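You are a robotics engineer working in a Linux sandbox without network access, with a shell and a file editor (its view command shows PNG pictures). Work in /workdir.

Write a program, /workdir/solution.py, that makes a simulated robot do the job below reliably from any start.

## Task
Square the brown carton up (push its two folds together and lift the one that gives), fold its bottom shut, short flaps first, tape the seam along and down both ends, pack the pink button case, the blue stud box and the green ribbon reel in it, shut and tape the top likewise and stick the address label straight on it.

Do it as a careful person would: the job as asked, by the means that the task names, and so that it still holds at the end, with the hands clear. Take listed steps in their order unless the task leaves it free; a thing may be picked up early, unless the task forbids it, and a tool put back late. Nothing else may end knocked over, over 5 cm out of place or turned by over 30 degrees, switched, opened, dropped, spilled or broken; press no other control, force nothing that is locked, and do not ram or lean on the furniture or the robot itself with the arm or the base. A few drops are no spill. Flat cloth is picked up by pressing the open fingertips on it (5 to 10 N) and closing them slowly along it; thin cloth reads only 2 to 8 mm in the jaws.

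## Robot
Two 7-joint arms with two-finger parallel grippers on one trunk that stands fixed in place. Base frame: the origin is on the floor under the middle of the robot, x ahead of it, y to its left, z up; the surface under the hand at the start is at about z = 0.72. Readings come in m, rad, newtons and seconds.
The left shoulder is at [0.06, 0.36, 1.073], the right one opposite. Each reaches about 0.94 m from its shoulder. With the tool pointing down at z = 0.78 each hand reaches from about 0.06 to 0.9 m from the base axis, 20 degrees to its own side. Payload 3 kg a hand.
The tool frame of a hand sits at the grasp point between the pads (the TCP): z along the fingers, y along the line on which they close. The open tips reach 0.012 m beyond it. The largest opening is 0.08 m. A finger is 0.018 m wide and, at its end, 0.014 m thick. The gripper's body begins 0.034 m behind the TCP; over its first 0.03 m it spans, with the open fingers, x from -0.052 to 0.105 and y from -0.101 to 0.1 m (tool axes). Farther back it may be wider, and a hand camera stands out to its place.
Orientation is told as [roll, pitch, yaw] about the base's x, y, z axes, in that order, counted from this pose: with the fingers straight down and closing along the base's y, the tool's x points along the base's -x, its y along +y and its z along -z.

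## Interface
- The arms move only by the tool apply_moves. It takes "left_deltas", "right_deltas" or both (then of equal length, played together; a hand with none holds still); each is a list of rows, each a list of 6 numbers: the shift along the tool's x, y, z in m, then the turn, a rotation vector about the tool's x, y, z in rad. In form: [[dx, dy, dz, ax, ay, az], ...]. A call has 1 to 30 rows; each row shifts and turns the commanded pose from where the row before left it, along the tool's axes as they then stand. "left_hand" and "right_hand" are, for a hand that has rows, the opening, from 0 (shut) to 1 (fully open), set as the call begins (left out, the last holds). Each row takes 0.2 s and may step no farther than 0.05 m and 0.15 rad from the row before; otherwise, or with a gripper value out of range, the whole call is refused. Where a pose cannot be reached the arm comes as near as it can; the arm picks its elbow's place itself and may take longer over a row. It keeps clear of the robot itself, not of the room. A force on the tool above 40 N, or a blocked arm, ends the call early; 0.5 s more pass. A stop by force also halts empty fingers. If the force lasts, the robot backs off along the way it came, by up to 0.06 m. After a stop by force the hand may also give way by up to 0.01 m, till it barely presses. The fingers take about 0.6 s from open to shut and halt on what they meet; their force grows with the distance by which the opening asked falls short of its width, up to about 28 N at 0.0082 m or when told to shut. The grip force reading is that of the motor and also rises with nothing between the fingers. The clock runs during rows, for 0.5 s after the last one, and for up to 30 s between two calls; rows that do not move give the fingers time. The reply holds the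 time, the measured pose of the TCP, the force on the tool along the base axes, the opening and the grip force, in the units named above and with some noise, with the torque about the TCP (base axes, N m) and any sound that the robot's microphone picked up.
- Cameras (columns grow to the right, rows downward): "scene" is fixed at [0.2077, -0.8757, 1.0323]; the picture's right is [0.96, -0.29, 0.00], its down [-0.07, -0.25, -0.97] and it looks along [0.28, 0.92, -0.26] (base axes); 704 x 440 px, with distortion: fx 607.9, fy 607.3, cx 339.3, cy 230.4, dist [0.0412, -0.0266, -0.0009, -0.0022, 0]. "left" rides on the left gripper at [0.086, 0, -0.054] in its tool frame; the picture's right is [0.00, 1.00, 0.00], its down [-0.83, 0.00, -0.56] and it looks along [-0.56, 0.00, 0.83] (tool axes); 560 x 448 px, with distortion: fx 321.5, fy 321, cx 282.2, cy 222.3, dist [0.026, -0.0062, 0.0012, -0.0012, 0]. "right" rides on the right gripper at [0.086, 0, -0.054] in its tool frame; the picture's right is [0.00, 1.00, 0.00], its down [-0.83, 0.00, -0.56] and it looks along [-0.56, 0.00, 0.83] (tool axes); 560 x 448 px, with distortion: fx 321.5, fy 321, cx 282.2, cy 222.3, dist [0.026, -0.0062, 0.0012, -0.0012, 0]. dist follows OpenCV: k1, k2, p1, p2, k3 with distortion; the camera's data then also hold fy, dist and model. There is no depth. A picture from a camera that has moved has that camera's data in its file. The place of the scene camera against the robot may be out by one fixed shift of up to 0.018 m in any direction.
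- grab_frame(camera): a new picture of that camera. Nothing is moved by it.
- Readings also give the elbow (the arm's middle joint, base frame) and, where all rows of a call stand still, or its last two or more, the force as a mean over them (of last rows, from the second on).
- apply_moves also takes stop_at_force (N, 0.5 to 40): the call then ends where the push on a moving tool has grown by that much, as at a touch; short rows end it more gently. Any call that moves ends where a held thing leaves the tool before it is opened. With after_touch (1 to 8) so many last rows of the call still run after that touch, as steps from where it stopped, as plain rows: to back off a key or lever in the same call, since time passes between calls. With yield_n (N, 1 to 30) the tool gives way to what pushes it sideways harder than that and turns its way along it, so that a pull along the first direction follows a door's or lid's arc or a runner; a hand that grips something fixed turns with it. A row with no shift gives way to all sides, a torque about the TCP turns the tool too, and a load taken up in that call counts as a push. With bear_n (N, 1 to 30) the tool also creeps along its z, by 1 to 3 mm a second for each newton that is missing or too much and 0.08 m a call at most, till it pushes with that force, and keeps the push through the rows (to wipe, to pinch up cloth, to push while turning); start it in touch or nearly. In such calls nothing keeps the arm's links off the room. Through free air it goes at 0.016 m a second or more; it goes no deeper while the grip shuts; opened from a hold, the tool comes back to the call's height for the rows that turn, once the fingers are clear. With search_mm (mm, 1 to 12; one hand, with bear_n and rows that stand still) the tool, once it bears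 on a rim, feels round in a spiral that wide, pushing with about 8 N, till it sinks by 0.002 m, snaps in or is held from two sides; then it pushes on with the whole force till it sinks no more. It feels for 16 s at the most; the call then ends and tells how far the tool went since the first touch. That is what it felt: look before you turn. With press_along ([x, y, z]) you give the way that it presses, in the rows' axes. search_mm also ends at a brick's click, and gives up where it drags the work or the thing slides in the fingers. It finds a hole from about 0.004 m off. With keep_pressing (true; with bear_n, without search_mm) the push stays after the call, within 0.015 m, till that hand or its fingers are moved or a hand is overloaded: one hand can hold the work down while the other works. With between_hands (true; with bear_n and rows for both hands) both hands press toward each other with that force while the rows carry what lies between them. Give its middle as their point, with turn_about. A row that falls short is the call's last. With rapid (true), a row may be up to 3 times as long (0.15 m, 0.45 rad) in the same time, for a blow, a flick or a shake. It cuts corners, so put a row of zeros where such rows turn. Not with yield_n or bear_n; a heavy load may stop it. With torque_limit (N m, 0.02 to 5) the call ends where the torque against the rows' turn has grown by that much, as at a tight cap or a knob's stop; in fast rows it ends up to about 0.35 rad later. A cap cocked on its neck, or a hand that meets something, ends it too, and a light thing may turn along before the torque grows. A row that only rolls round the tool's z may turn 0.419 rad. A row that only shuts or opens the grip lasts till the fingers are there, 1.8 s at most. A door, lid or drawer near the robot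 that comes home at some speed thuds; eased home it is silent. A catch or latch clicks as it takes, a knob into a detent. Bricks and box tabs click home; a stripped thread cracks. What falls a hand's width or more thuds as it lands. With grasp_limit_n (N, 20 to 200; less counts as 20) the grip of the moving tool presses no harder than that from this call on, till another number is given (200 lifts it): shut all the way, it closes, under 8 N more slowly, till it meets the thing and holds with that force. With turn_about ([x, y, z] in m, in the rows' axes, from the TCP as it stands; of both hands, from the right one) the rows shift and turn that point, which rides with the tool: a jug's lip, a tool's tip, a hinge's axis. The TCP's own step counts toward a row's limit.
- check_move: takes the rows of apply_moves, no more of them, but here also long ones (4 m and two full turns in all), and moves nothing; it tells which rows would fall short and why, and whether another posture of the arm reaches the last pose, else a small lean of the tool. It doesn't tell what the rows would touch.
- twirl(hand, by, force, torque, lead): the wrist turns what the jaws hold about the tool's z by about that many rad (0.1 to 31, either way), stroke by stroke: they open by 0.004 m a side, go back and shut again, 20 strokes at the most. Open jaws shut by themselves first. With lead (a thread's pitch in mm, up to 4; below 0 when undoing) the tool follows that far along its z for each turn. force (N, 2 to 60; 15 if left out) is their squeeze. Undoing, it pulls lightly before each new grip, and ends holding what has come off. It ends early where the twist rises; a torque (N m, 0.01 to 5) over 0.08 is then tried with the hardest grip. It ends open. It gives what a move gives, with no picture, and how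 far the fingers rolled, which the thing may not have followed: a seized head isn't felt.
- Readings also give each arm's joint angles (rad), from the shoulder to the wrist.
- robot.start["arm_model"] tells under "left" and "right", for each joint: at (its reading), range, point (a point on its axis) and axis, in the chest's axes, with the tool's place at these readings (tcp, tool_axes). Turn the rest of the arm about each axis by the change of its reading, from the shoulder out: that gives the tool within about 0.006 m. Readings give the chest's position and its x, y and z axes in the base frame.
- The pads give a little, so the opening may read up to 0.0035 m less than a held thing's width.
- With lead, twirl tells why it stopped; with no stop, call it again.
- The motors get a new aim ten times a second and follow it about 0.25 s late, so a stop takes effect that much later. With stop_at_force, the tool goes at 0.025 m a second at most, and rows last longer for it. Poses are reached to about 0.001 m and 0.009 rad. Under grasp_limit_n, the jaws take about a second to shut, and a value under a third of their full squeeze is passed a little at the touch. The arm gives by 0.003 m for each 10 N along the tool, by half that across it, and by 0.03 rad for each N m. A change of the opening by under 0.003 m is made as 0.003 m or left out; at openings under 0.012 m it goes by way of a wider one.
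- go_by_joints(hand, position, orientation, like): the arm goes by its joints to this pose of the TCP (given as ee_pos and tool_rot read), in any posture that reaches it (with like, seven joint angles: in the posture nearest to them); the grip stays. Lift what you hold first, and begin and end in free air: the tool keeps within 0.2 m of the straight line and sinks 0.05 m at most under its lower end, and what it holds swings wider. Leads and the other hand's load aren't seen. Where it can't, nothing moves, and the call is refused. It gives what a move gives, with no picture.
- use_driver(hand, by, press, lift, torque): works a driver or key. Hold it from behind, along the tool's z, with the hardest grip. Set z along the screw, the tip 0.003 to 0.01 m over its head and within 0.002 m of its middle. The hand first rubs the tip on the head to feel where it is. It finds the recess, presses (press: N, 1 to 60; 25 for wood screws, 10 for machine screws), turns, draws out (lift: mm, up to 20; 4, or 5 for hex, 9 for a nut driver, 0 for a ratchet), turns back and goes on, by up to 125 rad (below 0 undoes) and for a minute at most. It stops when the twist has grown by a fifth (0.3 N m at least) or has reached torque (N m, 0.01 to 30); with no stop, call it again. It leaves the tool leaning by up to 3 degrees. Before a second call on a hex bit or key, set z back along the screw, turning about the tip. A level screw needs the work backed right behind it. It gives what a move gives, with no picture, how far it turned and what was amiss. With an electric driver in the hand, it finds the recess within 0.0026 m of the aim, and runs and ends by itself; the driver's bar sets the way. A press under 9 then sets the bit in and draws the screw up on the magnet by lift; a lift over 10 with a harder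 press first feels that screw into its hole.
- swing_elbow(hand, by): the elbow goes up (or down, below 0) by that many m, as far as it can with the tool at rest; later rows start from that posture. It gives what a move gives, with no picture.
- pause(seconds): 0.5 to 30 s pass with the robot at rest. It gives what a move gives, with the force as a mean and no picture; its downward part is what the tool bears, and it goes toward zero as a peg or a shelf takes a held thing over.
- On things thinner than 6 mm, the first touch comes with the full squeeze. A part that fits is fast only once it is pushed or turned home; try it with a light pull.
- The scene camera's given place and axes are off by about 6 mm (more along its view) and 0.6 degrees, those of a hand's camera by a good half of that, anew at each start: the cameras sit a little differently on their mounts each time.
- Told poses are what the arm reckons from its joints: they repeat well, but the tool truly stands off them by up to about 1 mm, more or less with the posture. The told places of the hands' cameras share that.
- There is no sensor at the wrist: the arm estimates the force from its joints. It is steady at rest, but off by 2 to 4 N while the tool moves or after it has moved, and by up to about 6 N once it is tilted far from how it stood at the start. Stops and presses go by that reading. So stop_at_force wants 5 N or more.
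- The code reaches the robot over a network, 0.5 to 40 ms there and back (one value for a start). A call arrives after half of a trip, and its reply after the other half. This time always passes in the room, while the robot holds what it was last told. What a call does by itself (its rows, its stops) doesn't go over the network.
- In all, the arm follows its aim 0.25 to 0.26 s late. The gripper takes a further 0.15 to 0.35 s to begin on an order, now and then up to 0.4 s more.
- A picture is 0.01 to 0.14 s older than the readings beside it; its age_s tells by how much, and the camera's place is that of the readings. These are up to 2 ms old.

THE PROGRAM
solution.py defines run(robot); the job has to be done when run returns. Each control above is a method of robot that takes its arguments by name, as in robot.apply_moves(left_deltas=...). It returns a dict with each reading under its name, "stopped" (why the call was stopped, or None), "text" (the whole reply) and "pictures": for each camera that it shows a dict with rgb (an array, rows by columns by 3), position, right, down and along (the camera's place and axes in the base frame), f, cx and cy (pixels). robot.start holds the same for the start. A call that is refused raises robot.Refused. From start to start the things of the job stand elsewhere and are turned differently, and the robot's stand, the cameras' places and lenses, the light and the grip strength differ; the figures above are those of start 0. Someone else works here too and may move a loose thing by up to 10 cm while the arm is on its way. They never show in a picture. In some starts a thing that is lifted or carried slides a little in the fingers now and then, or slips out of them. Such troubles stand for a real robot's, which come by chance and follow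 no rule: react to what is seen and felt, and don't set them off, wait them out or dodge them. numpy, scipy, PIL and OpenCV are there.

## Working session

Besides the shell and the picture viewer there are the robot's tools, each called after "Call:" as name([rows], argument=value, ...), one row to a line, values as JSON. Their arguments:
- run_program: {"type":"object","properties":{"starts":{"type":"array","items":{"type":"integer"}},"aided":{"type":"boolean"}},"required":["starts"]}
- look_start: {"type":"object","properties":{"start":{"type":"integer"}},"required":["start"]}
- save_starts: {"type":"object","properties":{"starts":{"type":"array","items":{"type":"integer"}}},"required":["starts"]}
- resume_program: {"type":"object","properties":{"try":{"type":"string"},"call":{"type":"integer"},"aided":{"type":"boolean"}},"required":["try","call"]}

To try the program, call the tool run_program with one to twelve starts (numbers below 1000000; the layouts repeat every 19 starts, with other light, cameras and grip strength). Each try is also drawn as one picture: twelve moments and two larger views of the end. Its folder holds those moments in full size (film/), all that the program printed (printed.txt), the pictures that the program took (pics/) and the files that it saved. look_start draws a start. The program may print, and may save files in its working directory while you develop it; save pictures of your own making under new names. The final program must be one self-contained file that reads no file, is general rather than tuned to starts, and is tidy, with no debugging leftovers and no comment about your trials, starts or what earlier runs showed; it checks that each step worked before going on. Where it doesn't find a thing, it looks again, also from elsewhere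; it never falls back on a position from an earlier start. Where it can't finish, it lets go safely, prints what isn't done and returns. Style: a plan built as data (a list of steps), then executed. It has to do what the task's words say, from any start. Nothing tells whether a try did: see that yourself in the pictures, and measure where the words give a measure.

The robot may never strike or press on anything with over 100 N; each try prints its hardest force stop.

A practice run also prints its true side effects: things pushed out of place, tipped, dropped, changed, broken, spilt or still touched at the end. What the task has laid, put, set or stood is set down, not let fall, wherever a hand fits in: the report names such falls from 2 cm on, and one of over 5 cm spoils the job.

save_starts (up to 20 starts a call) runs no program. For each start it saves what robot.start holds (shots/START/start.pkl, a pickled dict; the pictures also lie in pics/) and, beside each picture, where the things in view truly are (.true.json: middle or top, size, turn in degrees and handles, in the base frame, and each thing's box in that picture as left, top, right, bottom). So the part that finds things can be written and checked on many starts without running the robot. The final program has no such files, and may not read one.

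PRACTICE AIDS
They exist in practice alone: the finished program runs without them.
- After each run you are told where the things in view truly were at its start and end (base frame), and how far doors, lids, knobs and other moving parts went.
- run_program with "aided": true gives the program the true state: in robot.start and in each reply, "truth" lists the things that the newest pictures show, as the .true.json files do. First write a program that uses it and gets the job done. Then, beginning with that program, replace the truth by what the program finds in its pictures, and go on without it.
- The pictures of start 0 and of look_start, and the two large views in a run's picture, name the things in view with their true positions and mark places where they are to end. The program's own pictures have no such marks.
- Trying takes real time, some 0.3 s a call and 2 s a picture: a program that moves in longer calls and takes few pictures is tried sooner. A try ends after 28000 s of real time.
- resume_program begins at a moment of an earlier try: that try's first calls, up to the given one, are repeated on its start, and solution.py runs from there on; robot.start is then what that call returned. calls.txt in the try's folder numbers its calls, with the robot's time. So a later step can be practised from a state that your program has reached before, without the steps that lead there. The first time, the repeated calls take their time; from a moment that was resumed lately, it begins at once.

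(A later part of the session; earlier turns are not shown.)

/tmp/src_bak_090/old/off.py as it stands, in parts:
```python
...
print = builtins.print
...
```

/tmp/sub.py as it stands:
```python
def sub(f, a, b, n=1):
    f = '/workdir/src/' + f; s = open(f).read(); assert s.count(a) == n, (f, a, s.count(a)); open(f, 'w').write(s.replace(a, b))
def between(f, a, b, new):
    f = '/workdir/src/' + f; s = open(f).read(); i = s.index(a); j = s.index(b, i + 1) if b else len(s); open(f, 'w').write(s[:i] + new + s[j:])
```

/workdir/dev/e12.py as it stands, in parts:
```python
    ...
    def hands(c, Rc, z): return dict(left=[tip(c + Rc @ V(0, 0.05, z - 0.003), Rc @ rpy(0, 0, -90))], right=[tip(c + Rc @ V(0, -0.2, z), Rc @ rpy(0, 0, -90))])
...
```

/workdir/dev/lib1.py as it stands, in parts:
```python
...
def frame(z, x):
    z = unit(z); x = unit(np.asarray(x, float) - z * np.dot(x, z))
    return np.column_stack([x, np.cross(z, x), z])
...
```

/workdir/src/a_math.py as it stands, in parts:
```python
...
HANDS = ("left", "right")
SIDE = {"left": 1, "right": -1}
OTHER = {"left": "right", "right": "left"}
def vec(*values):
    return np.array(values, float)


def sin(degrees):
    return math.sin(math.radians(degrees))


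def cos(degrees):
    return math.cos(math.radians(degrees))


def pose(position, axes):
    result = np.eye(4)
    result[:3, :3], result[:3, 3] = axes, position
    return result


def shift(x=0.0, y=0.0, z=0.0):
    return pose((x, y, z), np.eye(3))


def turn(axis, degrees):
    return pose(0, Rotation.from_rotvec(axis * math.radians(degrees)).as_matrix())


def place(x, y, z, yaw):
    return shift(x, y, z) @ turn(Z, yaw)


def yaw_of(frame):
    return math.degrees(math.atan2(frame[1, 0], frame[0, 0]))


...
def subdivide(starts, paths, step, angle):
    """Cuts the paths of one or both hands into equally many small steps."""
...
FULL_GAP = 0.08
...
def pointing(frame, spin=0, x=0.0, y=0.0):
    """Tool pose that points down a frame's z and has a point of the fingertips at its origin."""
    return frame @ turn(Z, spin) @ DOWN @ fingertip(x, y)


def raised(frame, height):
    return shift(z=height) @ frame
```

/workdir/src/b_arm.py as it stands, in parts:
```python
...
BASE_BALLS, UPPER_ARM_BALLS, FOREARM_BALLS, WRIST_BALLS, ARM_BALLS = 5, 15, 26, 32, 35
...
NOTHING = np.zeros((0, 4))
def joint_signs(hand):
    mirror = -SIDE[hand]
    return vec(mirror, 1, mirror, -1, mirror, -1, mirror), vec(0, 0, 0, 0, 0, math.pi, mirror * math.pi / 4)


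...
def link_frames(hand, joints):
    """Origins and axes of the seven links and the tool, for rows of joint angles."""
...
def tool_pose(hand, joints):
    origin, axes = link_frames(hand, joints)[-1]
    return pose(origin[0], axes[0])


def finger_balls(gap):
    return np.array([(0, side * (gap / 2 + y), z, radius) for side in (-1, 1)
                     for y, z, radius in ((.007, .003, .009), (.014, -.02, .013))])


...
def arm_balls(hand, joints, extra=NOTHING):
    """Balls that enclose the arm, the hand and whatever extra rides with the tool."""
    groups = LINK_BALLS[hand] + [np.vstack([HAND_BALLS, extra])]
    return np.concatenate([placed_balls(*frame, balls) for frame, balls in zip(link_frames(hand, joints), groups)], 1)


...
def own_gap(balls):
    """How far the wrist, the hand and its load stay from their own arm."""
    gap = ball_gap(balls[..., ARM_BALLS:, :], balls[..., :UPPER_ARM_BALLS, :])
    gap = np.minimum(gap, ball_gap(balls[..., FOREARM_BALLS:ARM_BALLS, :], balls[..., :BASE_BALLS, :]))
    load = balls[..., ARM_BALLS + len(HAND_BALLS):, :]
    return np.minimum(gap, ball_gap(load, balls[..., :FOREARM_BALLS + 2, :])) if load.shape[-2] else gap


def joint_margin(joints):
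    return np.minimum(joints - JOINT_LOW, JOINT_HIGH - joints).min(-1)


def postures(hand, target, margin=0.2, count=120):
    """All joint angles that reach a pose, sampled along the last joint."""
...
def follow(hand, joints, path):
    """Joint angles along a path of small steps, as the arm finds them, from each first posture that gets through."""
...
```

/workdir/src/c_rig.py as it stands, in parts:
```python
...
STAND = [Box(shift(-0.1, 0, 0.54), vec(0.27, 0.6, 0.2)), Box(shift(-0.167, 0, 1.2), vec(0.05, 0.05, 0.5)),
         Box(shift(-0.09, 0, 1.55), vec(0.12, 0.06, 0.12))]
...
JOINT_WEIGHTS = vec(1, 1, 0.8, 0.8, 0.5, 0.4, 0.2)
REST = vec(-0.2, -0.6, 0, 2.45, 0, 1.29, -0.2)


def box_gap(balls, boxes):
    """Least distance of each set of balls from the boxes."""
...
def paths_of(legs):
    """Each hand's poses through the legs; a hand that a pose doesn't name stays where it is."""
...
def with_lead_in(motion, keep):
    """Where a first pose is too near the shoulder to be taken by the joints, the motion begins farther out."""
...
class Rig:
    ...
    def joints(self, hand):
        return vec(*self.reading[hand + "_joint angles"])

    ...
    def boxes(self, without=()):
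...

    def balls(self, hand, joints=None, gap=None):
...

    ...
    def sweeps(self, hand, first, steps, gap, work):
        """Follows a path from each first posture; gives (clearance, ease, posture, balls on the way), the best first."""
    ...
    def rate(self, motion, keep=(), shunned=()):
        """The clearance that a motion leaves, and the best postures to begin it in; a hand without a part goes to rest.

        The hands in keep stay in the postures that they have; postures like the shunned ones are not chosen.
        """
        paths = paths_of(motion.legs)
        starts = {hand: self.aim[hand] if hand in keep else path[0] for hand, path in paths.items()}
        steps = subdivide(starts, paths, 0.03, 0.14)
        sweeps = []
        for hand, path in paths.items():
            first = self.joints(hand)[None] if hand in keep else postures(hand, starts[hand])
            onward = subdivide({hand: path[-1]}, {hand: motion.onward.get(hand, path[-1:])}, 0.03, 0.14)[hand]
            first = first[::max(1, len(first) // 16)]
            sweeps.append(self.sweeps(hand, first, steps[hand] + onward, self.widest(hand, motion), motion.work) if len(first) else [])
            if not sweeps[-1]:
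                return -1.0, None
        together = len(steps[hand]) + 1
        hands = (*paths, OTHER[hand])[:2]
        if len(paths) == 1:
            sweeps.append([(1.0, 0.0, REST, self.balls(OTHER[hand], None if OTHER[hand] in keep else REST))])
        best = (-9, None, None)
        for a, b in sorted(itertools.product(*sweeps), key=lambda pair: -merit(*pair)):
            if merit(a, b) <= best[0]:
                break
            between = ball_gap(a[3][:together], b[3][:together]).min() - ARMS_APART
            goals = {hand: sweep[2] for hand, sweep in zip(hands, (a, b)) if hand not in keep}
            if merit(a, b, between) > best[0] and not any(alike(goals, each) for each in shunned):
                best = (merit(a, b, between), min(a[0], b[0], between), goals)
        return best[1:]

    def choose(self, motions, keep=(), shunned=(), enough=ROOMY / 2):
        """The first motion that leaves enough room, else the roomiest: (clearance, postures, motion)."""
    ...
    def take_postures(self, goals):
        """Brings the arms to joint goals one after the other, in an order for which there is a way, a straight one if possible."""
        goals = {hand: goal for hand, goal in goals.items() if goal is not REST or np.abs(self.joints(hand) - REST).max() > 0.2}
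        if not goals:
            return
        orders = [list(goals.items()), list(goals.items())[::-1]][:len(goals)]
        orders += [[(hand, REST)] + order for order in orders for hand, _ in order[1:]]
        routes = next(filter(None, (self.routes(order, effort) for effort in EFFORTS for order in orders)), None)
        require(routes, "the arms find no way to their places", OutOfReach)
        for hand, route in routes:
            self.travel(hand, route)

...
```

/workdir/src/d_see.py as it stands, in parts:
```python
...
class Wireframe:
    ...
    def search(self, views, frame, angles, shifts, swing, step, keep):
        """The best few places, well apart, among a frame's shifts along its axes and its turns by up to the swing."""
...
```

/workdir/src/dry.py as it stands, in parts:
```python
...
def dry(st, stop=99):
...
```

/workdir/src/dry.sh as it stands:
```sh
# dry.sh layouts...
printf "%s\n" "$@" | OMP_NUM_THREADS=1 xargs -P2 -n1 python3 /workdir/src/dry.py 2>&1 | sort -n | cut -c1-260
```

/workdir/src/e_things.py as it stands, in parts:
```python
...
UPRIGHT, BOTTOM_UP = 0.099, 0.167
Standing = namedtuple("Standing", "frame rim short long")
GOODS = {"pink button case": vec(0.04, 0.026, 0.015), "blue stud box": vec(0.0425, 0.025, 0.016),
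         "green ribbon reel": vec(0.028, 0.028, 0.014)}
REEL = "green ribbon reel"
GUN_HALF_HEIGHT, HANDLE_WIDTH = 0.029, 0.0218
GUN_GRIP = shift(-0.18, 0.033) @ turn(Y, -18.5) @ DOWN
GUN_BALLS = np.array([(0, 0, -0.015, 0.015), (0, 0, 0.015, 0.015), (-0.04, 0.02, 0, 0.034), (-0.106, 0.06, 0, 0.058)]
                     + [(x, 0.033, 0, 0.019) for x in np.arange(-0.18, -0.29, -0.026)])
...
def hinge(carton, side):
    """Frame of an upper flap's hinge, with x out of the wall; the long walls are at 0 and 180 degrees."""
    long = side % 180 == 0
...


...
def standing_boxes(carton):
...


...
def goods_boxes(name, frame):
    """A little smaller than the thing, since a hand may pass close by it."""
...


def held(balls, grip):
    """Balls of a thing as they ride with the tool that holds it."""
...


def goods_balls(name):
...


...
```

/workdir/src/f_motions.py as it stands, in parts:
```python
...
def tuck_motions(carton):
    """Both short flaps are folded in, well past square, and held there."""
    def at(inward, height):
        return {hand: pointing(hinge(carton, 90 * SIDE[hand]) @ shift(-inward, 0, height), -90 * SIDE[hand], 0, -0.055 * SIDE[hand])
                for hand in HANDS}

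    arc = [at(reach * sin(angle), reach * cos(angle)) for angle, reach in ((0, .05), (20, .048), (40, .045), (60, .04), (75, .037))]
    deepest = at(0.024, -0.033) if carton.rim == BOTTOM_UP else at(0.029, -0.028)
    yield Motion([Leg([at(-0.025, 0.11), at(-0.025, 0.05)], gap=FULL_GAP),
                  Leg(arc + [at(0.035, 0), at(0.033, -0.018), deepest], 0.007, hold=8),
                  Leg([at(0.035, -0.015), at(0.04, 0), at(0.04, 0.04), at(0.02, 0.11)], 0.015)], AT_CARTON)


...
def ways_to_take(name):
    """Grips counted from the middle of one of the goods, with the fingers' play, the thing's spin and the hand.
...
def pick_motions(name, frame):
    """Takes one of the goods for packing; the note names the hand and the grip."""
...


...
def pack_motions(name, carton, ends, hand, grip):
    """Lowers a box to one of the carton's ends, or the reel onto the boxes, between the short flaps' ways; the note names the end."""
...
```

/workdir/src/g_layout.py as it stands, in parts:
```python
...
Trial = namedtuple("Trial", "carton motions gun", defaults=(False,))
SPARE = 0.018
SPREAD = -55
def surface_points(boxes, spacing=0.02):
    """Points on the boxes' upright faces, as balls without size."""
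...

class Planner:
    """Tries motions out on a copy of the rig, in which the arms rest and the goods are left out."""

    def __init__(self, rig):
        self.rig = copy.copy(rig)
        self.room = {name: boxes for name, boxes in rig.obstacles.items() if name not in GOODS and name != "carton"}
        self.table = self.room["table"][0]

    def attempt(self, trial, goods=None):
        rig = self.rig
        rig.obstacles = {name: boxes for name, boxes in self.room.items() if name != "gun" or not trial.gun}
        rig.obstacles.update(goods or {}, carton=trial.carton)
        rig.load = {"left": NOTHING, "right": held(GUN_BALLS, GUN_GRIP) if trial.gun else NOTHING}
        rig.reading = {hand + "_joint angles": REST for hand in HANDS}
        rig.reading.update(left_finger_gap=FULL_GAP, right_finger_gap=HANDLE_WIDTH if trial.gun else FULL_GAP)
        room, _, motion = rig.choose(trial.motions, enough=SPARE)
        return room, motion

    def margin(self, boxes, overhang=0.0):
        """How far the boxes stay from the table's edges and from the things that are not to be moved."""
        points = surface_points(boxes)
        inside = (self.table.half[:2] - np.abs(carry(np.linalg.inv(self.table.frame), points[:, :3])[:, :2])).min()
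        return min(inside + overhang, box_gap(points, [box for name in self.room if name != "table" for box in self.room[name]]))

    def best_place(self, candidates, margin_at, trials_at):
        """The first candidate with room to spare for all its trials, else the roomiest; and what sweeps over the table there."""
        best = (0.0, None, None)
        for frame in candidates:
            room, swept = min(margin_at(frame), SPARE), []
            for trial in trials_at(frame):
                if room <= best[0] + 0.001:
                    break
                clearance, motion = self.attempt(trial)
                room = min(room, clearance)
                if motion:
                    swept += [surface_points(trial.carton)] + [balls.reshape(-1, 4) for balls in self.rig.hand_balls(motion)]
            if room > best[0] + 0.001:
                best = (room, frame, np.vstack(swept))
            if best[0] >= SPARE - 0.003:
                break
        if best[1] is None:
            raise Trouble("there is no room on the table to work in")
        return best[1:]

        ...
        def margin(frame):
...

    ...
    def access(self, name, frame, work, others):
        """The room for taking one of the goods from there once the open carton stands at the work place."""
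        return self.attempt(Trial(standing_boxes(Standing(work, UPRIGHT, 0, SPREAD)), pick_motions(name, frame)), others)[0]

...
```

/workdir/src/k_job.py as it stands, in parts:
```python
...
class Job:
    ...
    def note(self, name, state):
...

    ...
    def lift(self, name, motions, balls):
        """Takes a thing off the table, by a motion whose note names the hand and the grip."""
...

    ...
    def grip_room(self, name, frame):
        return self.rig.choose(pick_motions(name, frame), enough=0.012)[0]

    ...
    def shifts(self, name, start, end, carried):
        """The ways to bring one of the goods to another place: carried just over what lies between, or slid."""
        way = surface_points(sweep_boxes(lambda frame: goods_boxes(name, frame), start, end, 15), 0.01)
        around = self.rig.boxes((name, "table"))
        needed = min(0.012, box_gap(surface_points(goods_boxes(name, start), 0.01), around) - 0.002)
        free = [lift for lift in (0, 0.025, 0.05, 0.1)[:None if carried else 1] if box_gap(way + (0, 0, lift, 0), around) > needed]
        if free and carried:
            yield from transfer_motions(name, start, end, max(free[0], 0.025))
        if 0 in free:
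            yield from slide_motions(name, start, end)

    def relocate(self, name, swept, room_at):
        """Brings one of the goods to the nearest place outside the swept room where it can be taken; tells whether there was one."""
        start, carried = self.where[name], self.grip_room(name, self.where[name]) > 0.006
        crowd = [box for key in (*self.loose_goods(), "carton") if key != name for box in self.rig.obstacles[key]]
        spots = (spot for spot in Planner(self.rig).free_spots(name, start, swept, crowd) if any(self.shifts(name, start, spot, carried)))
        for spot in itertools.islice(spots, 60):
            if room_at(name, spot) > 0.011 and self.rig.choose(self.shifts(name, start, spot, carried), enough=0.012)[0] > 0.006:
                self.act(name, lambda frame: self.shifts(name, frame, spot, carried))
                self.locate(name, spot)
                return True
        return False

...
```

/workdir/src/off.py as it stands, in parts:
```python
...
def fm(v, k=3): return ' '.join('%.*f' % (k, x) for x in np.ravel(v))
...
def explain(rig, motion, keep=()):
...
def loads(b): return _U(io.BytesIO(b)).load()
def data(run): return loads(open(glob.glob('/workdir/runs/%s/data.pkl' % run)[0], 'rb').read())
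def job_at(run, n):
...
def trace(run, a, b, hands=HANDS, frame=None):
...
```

View /tmp/m.png

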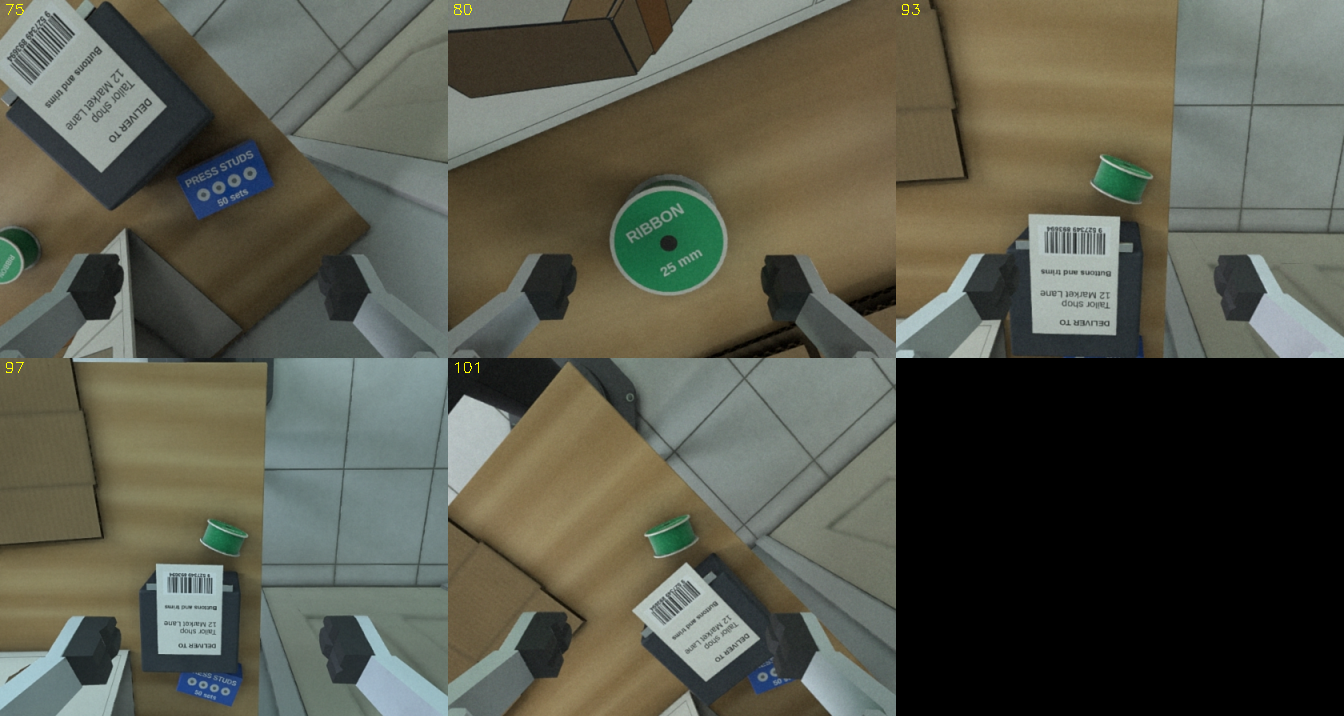

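```bash
cd /workdir; grep -n -A7 "def feeder_boxes\|def goods_boxes\|def goods_balls\|def standing_boxes\|def held" src/e_things.py | cut -c1-170; cat > /tmp/q.py <<'E'
exec(open('/workdir/src/off.py').read())
job=job_at('102_start34',38); spot=place(0.465,0.045,0.734,0); pts=surface_points(goods_boxes(REEL,spot),0.01)
print('reel column gap', [int(1000*box_gap(pts+(0,0,l,0),job.rig.obstacles['feeder'])) for l in (0,.025,.05,.075,.1)])
run='102_start29'; job=job_at(run,483); rig=job.rig; name='blue stud box'; print(job.packed, fm(job.where['carton'].frame[:2,3]), yaw_of(job.where['carton'].frame), {n:fm(job.where[n][:2,3])+' %.0f'%yaw_of(job.where[n]) for n in GOODS})
for m in pick_motions(name,job.where[name]):
    r=rig.choose([m])[0]
    if r>-0.005: print('pick',m.note[0],'%.0f'%np.degrees(np.arcsin(m.note[1][0,2])),m.legs[0].gap,explain(rig,with_lead_in(m,())))
del rig.obstacles[name]
for grip,play,spin,h in ways_to_take(name):
  if play==0.01 and spin==0:
    rig.load={x:held(goods_balls(name),grip) if x==h else NOTHING for x in HANDS}
    for e in (1,-1):
      for m in pack_motions(name,job.where['carton'],[e],h,grip): print(h,'%.0f'%np.degrees(np.arcsin(grip[0,2])),e,explain(rig,with_lead_in(m,())))
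E
python3 /tmp/q.py; sed -n '/== 16 @483/,/== 16 @519/p' runs/102_start29/log.txt | cut -c1-150
```

```text
50:def standing_boxes(carton):
51-    return [block(carton.frame, HALF_WIDTH, HALF_LENGTH, carton.rim)] + [
52-        block(hinge(carton, side) @ turn(Y, -angle), BOARD / 2, HALF_WIDTH if side % 180 else HALF_LENGTH, FLAP)
53-        for side, angle in flap_angles(carton).items()]
54-
55-
56-def lid(carton):
57-    """Frame in the middle of the shut flaps' outer face, with y along the seam."""
--
68:def feeder_boxes(label):
69-    """The label's frame sits in its middle, with x away from the end that juts out."""
70-    return [block(label @ shift(0.026, 0, -FEEDER_HEIGHT), 0.06, 0.06, FEEDER_HEIGHT), Box(label, vec(*LABEL_HALF, 0.001))]
71-
72-
73-def table_boxes(corner, thickness=0.2):
74-    """The table's frame sits at its near left corner."""
75-    return [block(corner @ shift(0.29, -1, -thickness), 0.29, 1, thickness)]
--
87:def goods_boxes(name, frame):
88-    """A little smaller than the thing, since a hand may pass close by it."""
89-    half = GOODS[name] - (0.004, 0.004, 0)
90-    if name == REEL:
91-        return [Box(frame @ turn(Z, angle), half * (0.97, 0.4, 1)) for angle in (0, 45, 90, 135)]
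92-    return [Box(frame, half)]
93-
94-
95:def held(balls, grip):
96-    """Balls of a thing as they ride with the tool that holds it."""
97-    return np.c_[carry(np.linalg.inv(grip), balls[:, :3]), balls[:, 3]]
98-
99-
100:def goods_balls(name):
101-    half = GOODS[name]
102-    return np.array([(x, y, 0, half[2] * 1.2) for x in np.linspace(-1, 1, 3) * (half[0] - half[2])
103-                     for y in vec(-1, 1) * (half[1] - half[2])])
104-
105-
106-def panels(shear, bottom=(0, 0, 0, 0), top=(0, 0, 0, 0)):
107-    """The carton's walls and flaps as it lies on a long wall, with its top toward x and its short walls risen by the shear.
reel column gap [24, 21, 2, 1, 24]
{'pink button case': 1} 0.428 -0.255 -28.884943965792885 {'pink button case': '0.397 0.028 -57', 'blue stud box': '0.527 0.010 96', 'green ribbon reel': '0.607 -0.191 -5'}
pick left 24 0.07 0 l:feeder b41 @58%; 55 l:table b53 @58%
pick right 24 0.07 0 r:feeder b41 @52%; 55 r:table b53 @52%
pick left 24 0.060000000000000005 0 l:feeder b41 @58%; 55 l:table b53 @58%
pick right 24 0.060000000000000005 0 r:feeder b41 @52%; 55 r:table b53 @52%
left 24 1 73 l:carton b27 @52%; 89 l:green ribbon reel b64 @57%
left 24 -1 66 l:carton b27 @57%; 105 l:table b35 @52%
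right 24 1 65 r:carton b27 @52%; 89 r:green ribbon reel b64 @52%
right 24 -1 62 r:carton b27 @52%; 65 r:own @71%
left 12 1 73 l:carton b27 @52%; 89 l:green ribbon reel b64 @57%
left 12 -1 66 l:carton b27 @57%; 105 l:table b35 @52%
right 12 1 64 r:carton b27 @52%; 89 r:green ribbon reel b64 @57%
right 12 -1 62 r:carton b27 @57%; 66 r:own @71%
left 0 1 73 l:carton b27 @52%; 90 l:green ribbon reel b64 @57%
left 0 -1 66 l:carton b27 @57%; 105 l:table b35 @52%
right 0 1 65 r:carton b27 @52%; 90 r:green ribbon reel b64 @57%
right 0 -1 62 r:carton b27 @52%; 65 r:own @71%
== 16 @483 t=930 (1446s) pack the blue stud box
   find 496 blue s0.46/0.15 off 0 -0 -29.6   
   room 499 0
   room 505 -5
Could not pack the blue stud box: there is no room for the hands
   find 511 carton s0.39/1.03 off 0 0 -0.1 -52 -60 1 0 88  
   GONE 511 blue stud box
   room 514 1
== 16 @519 t=997 (1535s) pack the blue stud box
```

```bash
cd /workdir; cat > /tmp/q.py <<'E'
exec(open('/workdir/src/off.py').read())
out=[]
for f in sorted(glob.glob('/workdir/runs/09[24]_*/data.pkl')+glob.glob('/workdir/runs/102_*/data.pkl')):
    R=loads(open(f,'rb').read())['reps']
    for n,r in R.items():
        for h in HANDS:
            q=vec(*r[h+'_joint angles'])
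            if r['control']=='apply_moves' and q[3]>2.9:
                b=arm_balls(h,q,finger_balls(0.08)); out.append((q[3],f.split('/')[-2],n,h[0],fm(r[h+'_wrist_force'],0),fm(q,2),'own %d stand %d'%(1000*own_gap(b)[0],1000*box_gap(b[:,BASE_BALLS:],STAND)[0])))
for o in sorted(out)[::-1][:22]: print('%.3f'%o[0],*o[1:])
trace('102_start37',509,513,('right',))
E
python3 /tmp/q.py
```

```text
3.019 092_start25 457 r 1 -1 0 -2.30 0.59 2.07 3.02 -0.93 0.66 0.96 own 69 stand 193
3.007 102_start27 475 r 1 1 0 -2.04 0.60 2.04 3.01 -0.95 0.67 1.28 own 72 stand 191
3.005 102_start33 446 r 0 1 1 -2.36 0.60 2.04 3.00 -0.94 0.67 0.86 own 73 stand 195
2.990 102_start37 508 r 2 -2 -1 -2.46 0.60 2.00 2.99 -0.96 0.68 0.74 own 77 stand 194
2.971 094_start39 470 r 0 -0 -2 -2.12 0.59 1.99 2.97 -0.95 0.67 1.11 own 84 stand 198
2.967 102_start37 511 r -0 8 37 -1.03 0.13 0.83 2.97 -0.63 0.09 0.69 own 87 stand 136
2.962 102_start33 451 r 2 -0 -0 -0.52 -0.70 0.78 2.96 0.66 0.84 -0.07 own 108 stand 75
2.960 102_start37 513 r 2 -1 -1 -0.69 -0.73 0.82 2.96 0.70 0.86 -0.24 own 104 stand 68
2.958 092_start25 462 r 2 -1 -1 -0.44 -0.70 0.78 2.96 0.65 0.84 0.03 own 110 stand 79
2.951 102_start33 449 r 1 10 27 -0.92 0.14 0.84 2.95 -0.71 0.11 0.90 own 87 stand 137
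2.951 102_start27 597 r 0 1 -4 -0.94 0.17 0.77 2.95 0.17 -0.26 -0.41 own 123 stand 168
2.951 102_start27 571 r 0 0 -3 -0.94 0.17 0.77 2.95 0.17 -0.25 -0.41 own 123 stand 168
2.951 102_start27 277 r 1 0 -3 -0.94 0.17 0.78 2.95 0.19 -0.25 -0.42 own 123 stand 168
2.951 094_start43 156 r 2 4 3 -2.32 0.50 1.90 2.95 -0.95 0.57 0.77 own 91 stand 188
2.950 102_start33 86 r 1 0 0 1.27 -1.44 -1.04 2.95 -1.03 1.52 0.06 own 33 stand 249
2.950 102_start27 513 r -0 -0 -0 -0.92 0.17 0.76 2.95 0.17 -0.25 -0.39 own 124 stand 169
2.950 094_start19 75 r 1 1 1 1.29 -1.46 -1.06 2.95 -1.04 1.54 0.07 own 31 stand 247
2.948 102_start37 126 r 1 -8 -1 0.00 -0.20 0.19 2.95 0.88 0.50 0.91 own 136 stand 164
2.948 092_start25 460 r 2 6 25 -0.81 0.14 0.82 2.95 -0.73 0.11 1.02 own 86 stand 134
2.948 092_start24 168 r 1 3 3 -1.12 -0.52 1.25 2.95 0.99 0.61 -0.52 own 128 stand 73
2.946 094_start21 228 r 1 0 -0 -2.10 1.17 2.03 2.95 -1.05 1.26 1.31 own 87 stand 244
2.944 102_start33 153 r 2 3 4 -2.01 0.50 1.90 2.94 -0.95 0.58 1.07 own 94 stand 190
511 apply t=1014.0 r p 0.3660 -0.3548 0.8015 e 2.6 3.5 2.5 F -0.4 7.9 36.7 g 0.08 q -1.03 0.13 0.83 2.97 -0.63 0.09 0.69
512 pause t=1022.5 r p 0.3661 -0.3549 0.8012 e 2.7 3.4 2.2 F 0.1 7.7 33.8 g 0.08 q -1.03 0.14 0.82 2.97 -0.63 0.09 0.69
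513 apply t=1026.0 r p 0.3601 -0.3671 0.9370 e -0.8 -0.2 0.0 F 2.1 -0.9 -1.1 g 0.0796 q -0.69 -0.73 0.82 2.96 0.70 0.86 -0.24
```

```bash
cd /workdir; cat > /tmp/q.py <<'E'
exec(open('/workdir/src/off.py').read())
def jac(hand,joints):
    frames = link_frames(hand, joints); tcp, axes = frames[-1]
    spins = np.stack([frame[1][:, :, 2] for frame in frames[:7]], 1) * joint_signs(hand)[0][:, None]
    levers = tcp[:, None] - np.stack([frame[0] for frame in frames[:7]], 1)
    return np.concatenate([np.cross(spins, levers), spins], -1)
def amp(hand,q): return np.linalg.norm(np.linalg.pinv(jac(hand,q))[:,:3],2,axis=(1,2))
for run in ('102_start37','102_start33','102_start27','102_start28','092_start25','094_start39'):
    D=data(run)['reps']; L=open('/workdir/runs/%s/log.txt'%run).read(); import re
    a,b=[int(re.search(r'== %d @(\d+)'%k,L)[1]) for k in (18,19)]
    for n in range(a,b):
        r=D[n]
        if r['control']=='pause': print(run,n,*['%s F %s e %s amp %.0f |'%(h[0],fm(r[h+'_wrist_force'],0),fm((vec(*r[h+'_ee_pos'])-r['aim'][h][:3,3])*1000,1),amp(h,vec(*r[h+'_joint angles']))[0]) for h in HANDS])
job=job_at('102_start37',501); rig=job.rig; m=with_lead_in(next(tuck_motions(job.where['carton'])),()); p=paths_of(m.legs); h='right'
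steps=subdivide({h:p[h][0]},{h:p[h]},0.03,0.14)[h]; first=postures(h,p[h][0]); first=first[::max(1,len(first)//16)]
for w in follow(h,first,steps): print(fm(w[0],2),'amp %.0f'%amp(h,w).max(),'m %.2f'%joint_margin(w).min(),'sw %.2f'%np.abs(np.diff(w,axis=0)).max(), 'stand %d'%(1000*box_gap(rig.balls(h,w)[:,BASE_BALLS:WRIST_BALLS],rig.boxes()).min()))
E
python3 /tmp/q.py
```

```text
102_start37 512 l F 2 -4 10 e -0.3 -2.6 5.2 amp 5 | r F 0 8 34 e 2.7 3.4 2.2 amp 50 |
102_start33 450 l F -1 -4 8 e -0.3 -2.0 4.8 amp 5 | r F 1 9 26 e 2.5 3.7 3.4 amp 47 |
102_start27 479 l F -2 -4 7 e -0.9 -3.4 4.1 amp 6 | r F 3 9 15 e 1.9 3.1 4.8 amp 31 |
102_start28 457 l F -1 -3 8 e -1.1 -3.2 4.8 amp 6 | r F 4 2 12 e 1.7 2.4 5.5 amp 9 |
092_start25 461 l F -1 -4 10 e -1.2 -2.6 5.0 amp 5 | r F 2 6 24 e 2.8 3.5 3.9 amp 47 |
094_start39 474 l F 0 -5 9 e -0.3 -2.7 5.3 amp 5 | r F 1 8 17 e 2.1 3.1 4.3 amp 29 |
1.67 1.52 -1.81 2.75 1.33 1.61 -0.81 amp 6 m 0.11 sw 0.12 stand 44
1.77 1.17 -1.85 2.77 1.17 1.29 -0.72 amp 8 m 0.10 sw 0.12 stand 43
1.86 0.95 -1.92 2.79 1.03 1.10 -0.63 amp 10 m 0.08 sw 0.13 stand 38
1.95 0.79 -2.00 2.81 0.90 0.97 -0.54 amp 15 m 0.07 sw 0.17 stand 42
2.06 0.67 -2.11 2.83 0.77 0.87 -0.45 amp 42 m 0.05 sw 0.36 stand 55
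-2.45 0.63 2.16 2.83 -0.72 0.84 0.62 amp 156 m 0.04 sw 0.88 stand 61
-2.34 0.73 2.05 2.82 -0.84 0.92 0.71 amp 76 m 0.06 sw 0.48 stand 61
-2.25 0.87 1.95 2.80 -0.97 1.03 0.80 amp 16 m 0.08 sw 0.17 stand 61
-2.16 1.06 1.88 2.78 -1.10 1.20 0.89 amp 9 m 0.09 sw 0.13 stand 61
-2.07 1.33 1.82 2.76 -1.25 1.44 0.98 amp 7 m 0.11 sw 0.12 stand 61
-1.42 -1.32 1.32 2.76 1.24 1.43 -0.76 amp 7 m 0.11 sw 0.12 stand 41
-1.32 -1.05 1.26 2.78 1.10 1.19 -0.67 amp 9 m 0.09 sw 0.13 stand 42
-1.23 -0.86 1.18 2.80 0.96 1.03 -0.58 amp 12 m 0.07 sw 0.14 stand 38
-1.14 -0.73 1.09 2.82 0.84 0.91 -0.49 amp 23 m 0.06 sw 0.22 stand 48
-1.03 -0.62 0.97 2.83 0.71 0.83 -0.41 amp 119 m 0.04 sw 0.60 stand 61
0.85 -0.80 -1.14 2.81 -0.91 0.97 0.76 amp 28 m 0.07 sw 0.26 stand 61
0.94 -0.96 -1.23 2.79 -1.04 1.11 0.85 amp 11 m 0.08 sw 0.13 stand 61
1.03 -1.18 -1.29 2.77 -1.17 1.31 0.94 amp 8 m 0.10 sw 0.12 stand 61
```

```bash
cd /workdir; grep -n -A8 "^def pointing\|^def hinge\|^def fingertip" src/*.py | cut -d- -f3- | cut -c1-150; cat > /tmp/q2.py <<'E'
exec(open('/tmp/q.py').read().split("for run in")[0])
import re
for run in ('102_start37','102_start33','102_start27'):
    D=data(run)['reps']; L=open('/workdir/runs/%s/log.txt'%run).read()
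    big=[(amp(h,vec(*r[h+'_joint angles']))[0],n,h,r) for n,r in D.items() for h in HANDS if r['control']=='apply_moves']
    st={int(m[2]):int(m[1]) for m in re.finditer(r'== (\d+) @(\d+)',L)}
    print(run,[ '%d/%d%s amp%.0f F%.0f'%(st[max(k for k in st if k<n)],n,h[0],a,np.linalg.norm(r[h+'_wrist_force'])) for a,n,h,r in big if a>20])
job=job_at('102_start37',501); c=job.where['carton']; r=data('102_start37')['reps'][511]; q=vec(*r['right_joint angles']); T=tool_pose('right',q)
print('tool x in carton', fm(c.frame[:3,:3].T@T[:3,0]))
for lean in (0,6,10,14):
    G=pose(T[:3,3],(c.frame@turn(Y,lean))[:3,:3]@c.frame[:3,:3].T@T[:3,:3]); P=postures('right',G,0.03,400); P=P[np.argsort(-link_frames('right',P)[3][0][:,2])[:12]]
    print(lean,fm(amp('right',P),0),fm(P[0],2))
E
python3 /tmp/q2.py
```

```text
src/a_math.py:99:def fingertip(x=0.0, y=0.0):
    """Leads from a point of the fingertips' end plane to the TCP."""
    return shift(-x, -y, -TIP)


src/a_math.py:104:def pointing(frame, spin=0, x=0.0, y=0.0):
    """Tool pose that points down a frame's z and has a point of the fingertips at its origin."""
    return frame @ turn(Z, spin) @ DOWN @ fingertip(x, y)


def raised(frame, height):
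    return shift(z=height) @ frame

src/e_things.py:35:def hinge(carton, side):
    """Frame of an upper flap's hinge, with x out of the wall; the long walls are at 0 and 180 degrees."""
    long = side % 180 == 0
    return carton.frame @ turn(Z, side) @ shift(0.072 if long else 0.105, 0, carton.rim - (0 if long else 0.004))


def on_flap(angle, reach, off):
    """A point beside a flap that is folded inward by the angle: so far from the hinge, so far off its outer face."""
    return shift(off * cos(angle) - reach * sin(angle), 0, reach * cos(angle) + off * sin(angle))
102_start37 ['0/8l amp23 F2', '0/12l amp41 F2', '18/511r amp51 F38']
102_start33 ['15/369l amp40 F1', '18/449r amp47 F29', '19/474l amp24 F1']
102_start27 ['3/131l amp21 F6', '3/132l amp22 F9', '3/133l amp22 F7', '3/134l amp21 F1', '9/277r amp21 F3', '16/428l amp29 F3', '18/478r amp31 F19', '20/513r amp21 F0', '22/571r amp21 F3', '22/597r amp21 F4']
tool x in carton -1.000 -0.010 -0.009
0 21 21 18 18 23 23 17 17 25 25 15 27 -0.38 0.07 0.42 3.00 0.21 0.06 0.10
6 8 6 9 9 7 11 11 8 13 13 9 15 -0.27 0.06 0.30 2.94 0.25 0.23 0.06
10 6 6 6 7 7 7 9 9 9 10 10 10 -0.13 0.07 0.15 2.90 0.26 0.33 0.05
14 6 6 6 6 7 7 7 8 8 8 9 10 -0.10 0.08 0.10 2.86 0.24 0.43 0.05
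```

```bash
cd /workdir; cat > /tmp/ed.py <<'E'
exec(open('/tmp/sub.py').read())
sub('f_motions.py','''    def at(inward, height):
        return {hand: pointing(hinge(carton, 90 * SIDE[hand]) @ shift(-inward, 0, height), -90 * SIDE[hand], 0, -0.055 * SIDE[hand])
                for hand in HANDS}

    arc = [at(reach * sin(angle), reach * cos(angle)) for angle, reach in ((0, .05), (20, .048), (40, .045), (60, .04), (75, .037))]
    deepest = at(0.024, -0.033) if carton.rim == BOTTOM_UP else at(0.029, -0.028)
''','''    deepest, lean = ((0.024, -0.033), 0) if carton.rim == BOTTOM_UP else ((0.029, -0.028), 8)

    def at(inward, height):
        return {hand: pointing(hinge(carton, 90 * side) @ shift(-inward, 0, height) @ turn(X, lean * side), -90 * side, 0, -0.055 * side)
                for hand, side in SIDE.items()}

    arc = [at(reach * sin(angle), reach * cos(angle)) for angle, reach in ((0, .05), (20, .048), (40, .045), (60, .04), (75, .037))]
''')
sub('f_motions.py','at(0.033, -0.018), deepest]','at(0.033, -0.018), at(*deepest)]')
sub('c_rig.py','REST = vec(-0.2, -0.6, 0, 2.45, 0, 1.29, -0.2)\n','REST = vec(-0.2, -0.6, 0, 2.45, 0, 1.29, -0.2)\nASIDE = vec(-0.9, -0.6, 0, 2.45, 0, 1.29, -0.2)\n')
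sub('c_rig.py','''            sweeps.append([(1.0, 0.0, REST, self.balls(OTHER[hand], None if OTHER[hand] in keep else REST))])''',
'''            rests = [self.joints(hands[1])] if hands[1] in keep else [REST, ASIDE]
            sweeps.append([(1.0, -0.002 * rank, rest, self.balls(hands[1], rest)) for rank, rest in enumerate(rests)])''')
sub('c_rig.py','''        goals = {hand: goal for hand, goal in goals.items() if goal is not REST or np.abs(self.joints(hand) - REST).max() > 0.2}''',
'''        goals = {hand: goal for hand, goal in goals.items()
                 if np.abs(self.joints(hand) - goal).max() > (0.2 if goal is REST or goal is ASIDE else 0)}''')
sub('c_rig.py','orders += [[(hand, REST)] + order for order in orders for hand, _ in order[1:]]','orders += [[(hand, ASIDE)] + order for order in orders for hand, _ in order[1:]]')
sub('k_job.py','''        return self.rig.choose(pick_motions(name, frame), enough=0.012)[0]''','''        return taking_room(self.rig, name, frame)''')
sub('k_job.py','''        if 0 in free:
''','''        if 0 in free and abs(yaw_of(np.linalg.inv(start) @ end)) < 5:
''')
sub('g_layout.py','''class Planner:''','''def taking_room(rig, name, frame):
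    """The room for a hand to take one of the goods, and for the thing to rise past whatever overhangs it."""
    column = np.vstack([surface_points(goods_boxes(name, raised(frame, lift)), 0.01) for lift in (0.045, 0.075, 0.105, 0.135)])
    headroom = box_gap(column, rig.boxes((name,))) - 0.002
    return min(headroom, rig.choose(pick_motions(name, frame), enough=0.012)[0]) if headroom > 0 else headroom


class Planner:''')
between('g_layout.py','    def attempt(self','    def margin(','''    def furnished(self, things, gun=False):
        """The rig among the lasting obstacles and these things; with the gun in its hand or not."""
        rig = self.rig
        rig.obstacles = {name: boxes for name, boxes in self.room.items() if name != "gun" or not gun} | things
        rig.load = {"left": NOTHING, "right": held(GUN_BALLS, GUN_GRIP) if gun else NOTHING}
        rig.reading = {hand + "_joint angles": REST for hand in HANDS}
        rig.reading.update(left_finger_gap=FULL_GAP, right_finger_gap=HANDLE_WIDTH if gun else FULL_GAP)
        return rig

''')
sub('g_layout.py','''                clearance, motion = self.attempt(trial)
''','''                clearance, _, motion = self.furnished({"carton": trial.carton}, trial.gun).choose(trial.motions, enough=SPARE)
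''')
sub('g_layout.py','''        return self.attempt(Trial(standing_boxes(Standing(work, UPRIGHT, 0, SPREAD)), pick_motions(name, frame)), others)[0]''',
'''        return taking_room(self.furnished(others | {"carton": standing_boxes(Standing(work, UPRIGHT, 0, SPREAD))}), name, frame)''')
sub('k_job.py','''            if room_at(name, spot) > 0.011 and self.rig''','''            if min(room_at(name, spot), headroom(self.rig, name, spot)) > 0.011 and self.rig''') if 0 else None
E
python3 /tmp/ed.py; cat > /tmp/q.py <<'E'
exec(open('/workdir/src/off.py').read())
import re
for run in ('102_start27','102_start28','102_start31','102_start32','102_start33','102_start37'):
    D=data(run); L=open('/workdir/runs/%s/log.txt'%run).read()
    a,b=[int(re.search(r'== %d @(\d+)'%k,L)[1]) for k in (24,25)]
    n=[n for n in range(a,b) if D['reps'][n]['control']=='pause'][0]; print(run, [l[:60] for l in L.split('== 24')[1].split('== 25')[0].split('\n') if 'label s' in l]); trace(run,n-3,n+1,('left',))
E
python3 /tmp/q.py | cut -c1-150
```

```text
102_start27 ['   find 622 label s0.49/0.48 off 1 0 -0.2   ']
630 apply t=1219.5 l p 0.5062 0.2109 0.8084 e -0.2 0.4 -0.1 F -0.7 1.4 -2.0 g 0.0356 q 
631 apply t=1220.6 l p 0.5030 0.2104 0.8136 e -3.4 -0.1 5.1 F -7.5 5.0 15.6 g 0.0034 q 
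632 pause t=1222.1 l p 0.5032 0.2104 0.8139 e -3.2 -0.1 5.4 F -7.3 5.1 16.7 g 0.0031 q 
633 apply t=1228.0 l p 0.5267 0.2055 0.9278 e 1.0 0.4 -0.7 F 1.1 3.1 -1.5 g 0.0003 q 
102_start28 ['   find 587 label s0.53/0.53 off 2 0 -0.0   ']
592 apply t=1142.6 l p 0.6541 0.1039 0.8084 e -0.7 -0.7 -0.1 F -0.7 -0.4 0.5 g 0.0363 q 
593 apply t=1143.8 l p 0.6571 0.1046 0.8179 e 2.3 -0.0 9.4 F 2.0 0.4 19.4 g 0.0012 q 
594 pause t=1145.2 l p 0.6572 0.1045 0.8179 e 2.4 -0.1 9.4 F 2.0 -0.2 20.5 g 0.0009 q 
595 apply t=1151.2 l p 0.6751 0.1045 0.9279 e 0.3 0.0 -0.6 F -0.8 -1.2 -1.6 g 0.0003 q 
102_start31 ['   find 693 label s0.50/0.49 off 1 -0 0.0   ']
699 apply t=1303.7 l p 0.6460 0.0299 0.8087 e -0.4 -0.1 0.2 F -1.2 0.3 -2.3 g 0.0359 q 
700 apply t=1304.8 l p 0.6474 0.0293 0.8187 e 1.0 -0.7 10.2 F -0.8 4.2 20.0 g 0.0008 q 
701 pause t=1306.3 l p 0.6475 0.0295 0.8189 e 1.1 -0.5 10.4 F -0.3 5.0 20.4 g 0.0008 q 
702 apply t=1312.2 l p 0.6670 0.0299 0.9277 e 0.6 -0.5 -0.8 F -0.1 3.2 -1.7 g 0.0003 q 
102_start32 ['   find 584 label s0.53/0.54 off 1 -0 0.1   ']
590 apply t=1141.6 l p 0.6015 0.0764 0.8088 e 0.3 -0.0 0.3 F -3.3 0.7 1.9 g 0.0355 q 
591 apply t=1142.7 l p 0.6042 0.0760 0.8164 e 3.0 -0.4 7.9 F 2.8 -3.9 18.6 g 0.0018 q 
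592 pause t=1144.3 l p 0.6045 0.0759 0.8167 e 3.3 -0.5 8.2 F 4.2 -2.4 18.7 g 0.0015 q 
593 apply t=1150.2 l p 0.6211 0.0707 0.9282 e 0.7 -0.3 -0.3 F -1.1 -0.7 1.1 g 0.0003 q 
102_start33 ['   find 570 label s0.51/0.50 off 1 0 -0.1   ']
575 apply t=1146.5 l p 0.5075 0.0958 0.8086 e -0.2 0.3 0.1 F -0.7 -0.7 -0.7 g 0.0355 q 
576 apply t=1147.6 l p 0.5071 0.0957 0.8145 e -0.6 0.2 6.0 F -3.3 1.7 14.1 g 0.0032 q 
577 pause t=1149.1 l p 0.5073 0.0956 0.8147 e -0.4 0.1 6.2 F -4.1 2.6 15.2 g 0.0031 q 
578 apply t=1155.0 l p 0.5282 0.0954 0.9282 e 0.5 -0.2 -0.3 F -1.2 -1.8 -0.8 g 0.0003 q 
102_start37 ['   find 629 label s0.54/0.54 off 0 0 0.0   ']
635 apply t=1262.7 l p 0.4887 0.0638 0.8087 e -0.5 0.1 0.2 F 0.6 1.0 -0.9 g 0.0362 q 
636 apply t=1264.0 l p 0.4859 0.0637 0.8135 e -3.3 0.0 5.0 F -5.8 5.6 13.0 g 0.0039 q 
637 pause t=1265.5 l p 0.4860 0.0638 0.8136 e -3.2 0.1 5.1 F -5.6 5.5 13.3 g 0.0037 q 
638 apply t=1271.5 l p 0.5099 0.0638 0.9277 e 0.7 0.0 -0.8 F 1.5 1.9 -1.4 g 0.0003 q 
```

```bash
cd /workdir; time PLAN=1 bash src/dry.sh 10 15 0 5
```

```text
0 97s arms 22@8 | 0.400 -0.207 -15 7s; 8:route 7s; 17:room 4; 21:route 20s
5 60s arms 20@8 | 0.388 -0.200 -10 10s; 21:route 9s
10 87s arms 25@8 | 0.432 -0.250 -29 43s; 21:route 8s
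15 115s arms 17@21 | 0.400 -0.250 -21 50s; 21:route 21s
real	3m6.077s
user	5m56.080s
sys	0m4.288s
```

```bash
cd /workdir; cat > /tmp/r8.py <<'E'
import sys; sys.argv=sys.argv[:1]
exec(open('/workdir/src/dry.py').read())
job=dry(0,17); rig=job.rig; name=REEL
print(job.packed, {n:fm(job.where[n][:2,3]) for n in GOODS}, fm(job.where['label'][:2,3]))
print(job.grip_room(name,job.where[name]))
r,g,m=rig.choose(pick_motions(name,job.where[name])); print('pick',r,m.note[0],explain(rig,m))
hand,grip=job.lift(name, lambda frame: pick_motions(name, frame), goods_balls(name))
for e in (1,-1):
  for h in HANDS:
    rig.load={x:held(goods_balls(name),grip) if x==h else NOTHING for x in HANDS}
    for m in pack_motions(name,job.where['carton'],[e],h,grip): print(h,e,explain(rig,with_lead_in(m,())), rig.rate(with_lead_in(m,()))[0])
E
python3 /tmp/r8.py
```

```text
0 38s arms 22@8 | 0.400 -0.207 -15 0s; 8:route 6s
{'pink button case': 1, 'blue stud box': -1} {'pink button case': '0.303 0.100', 'blue stud box': '0.452 0.155', 'green ribbon reel': '0.606 -0.039'} 0.556 0.096
0.004735884918662565
pick 0.004735884918662565 left 4 l:feeder b41 @52%; 6 l:leaflet b46 @58%
left 1 46 l:stand b13 @19%; 69 l:carton b31 @52% 0.04612908603389761
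right 1 69 r:carton b31 @57%; 103 r:table b35 @57% 0.06906353944156012
left -1 69 l:carton b31 @57%; 93 l:stand b19 @0% 0.05562135
right -1 69 r:carton b31 @52%; 103 r:table b35 @52% 0.04808167824030152
```

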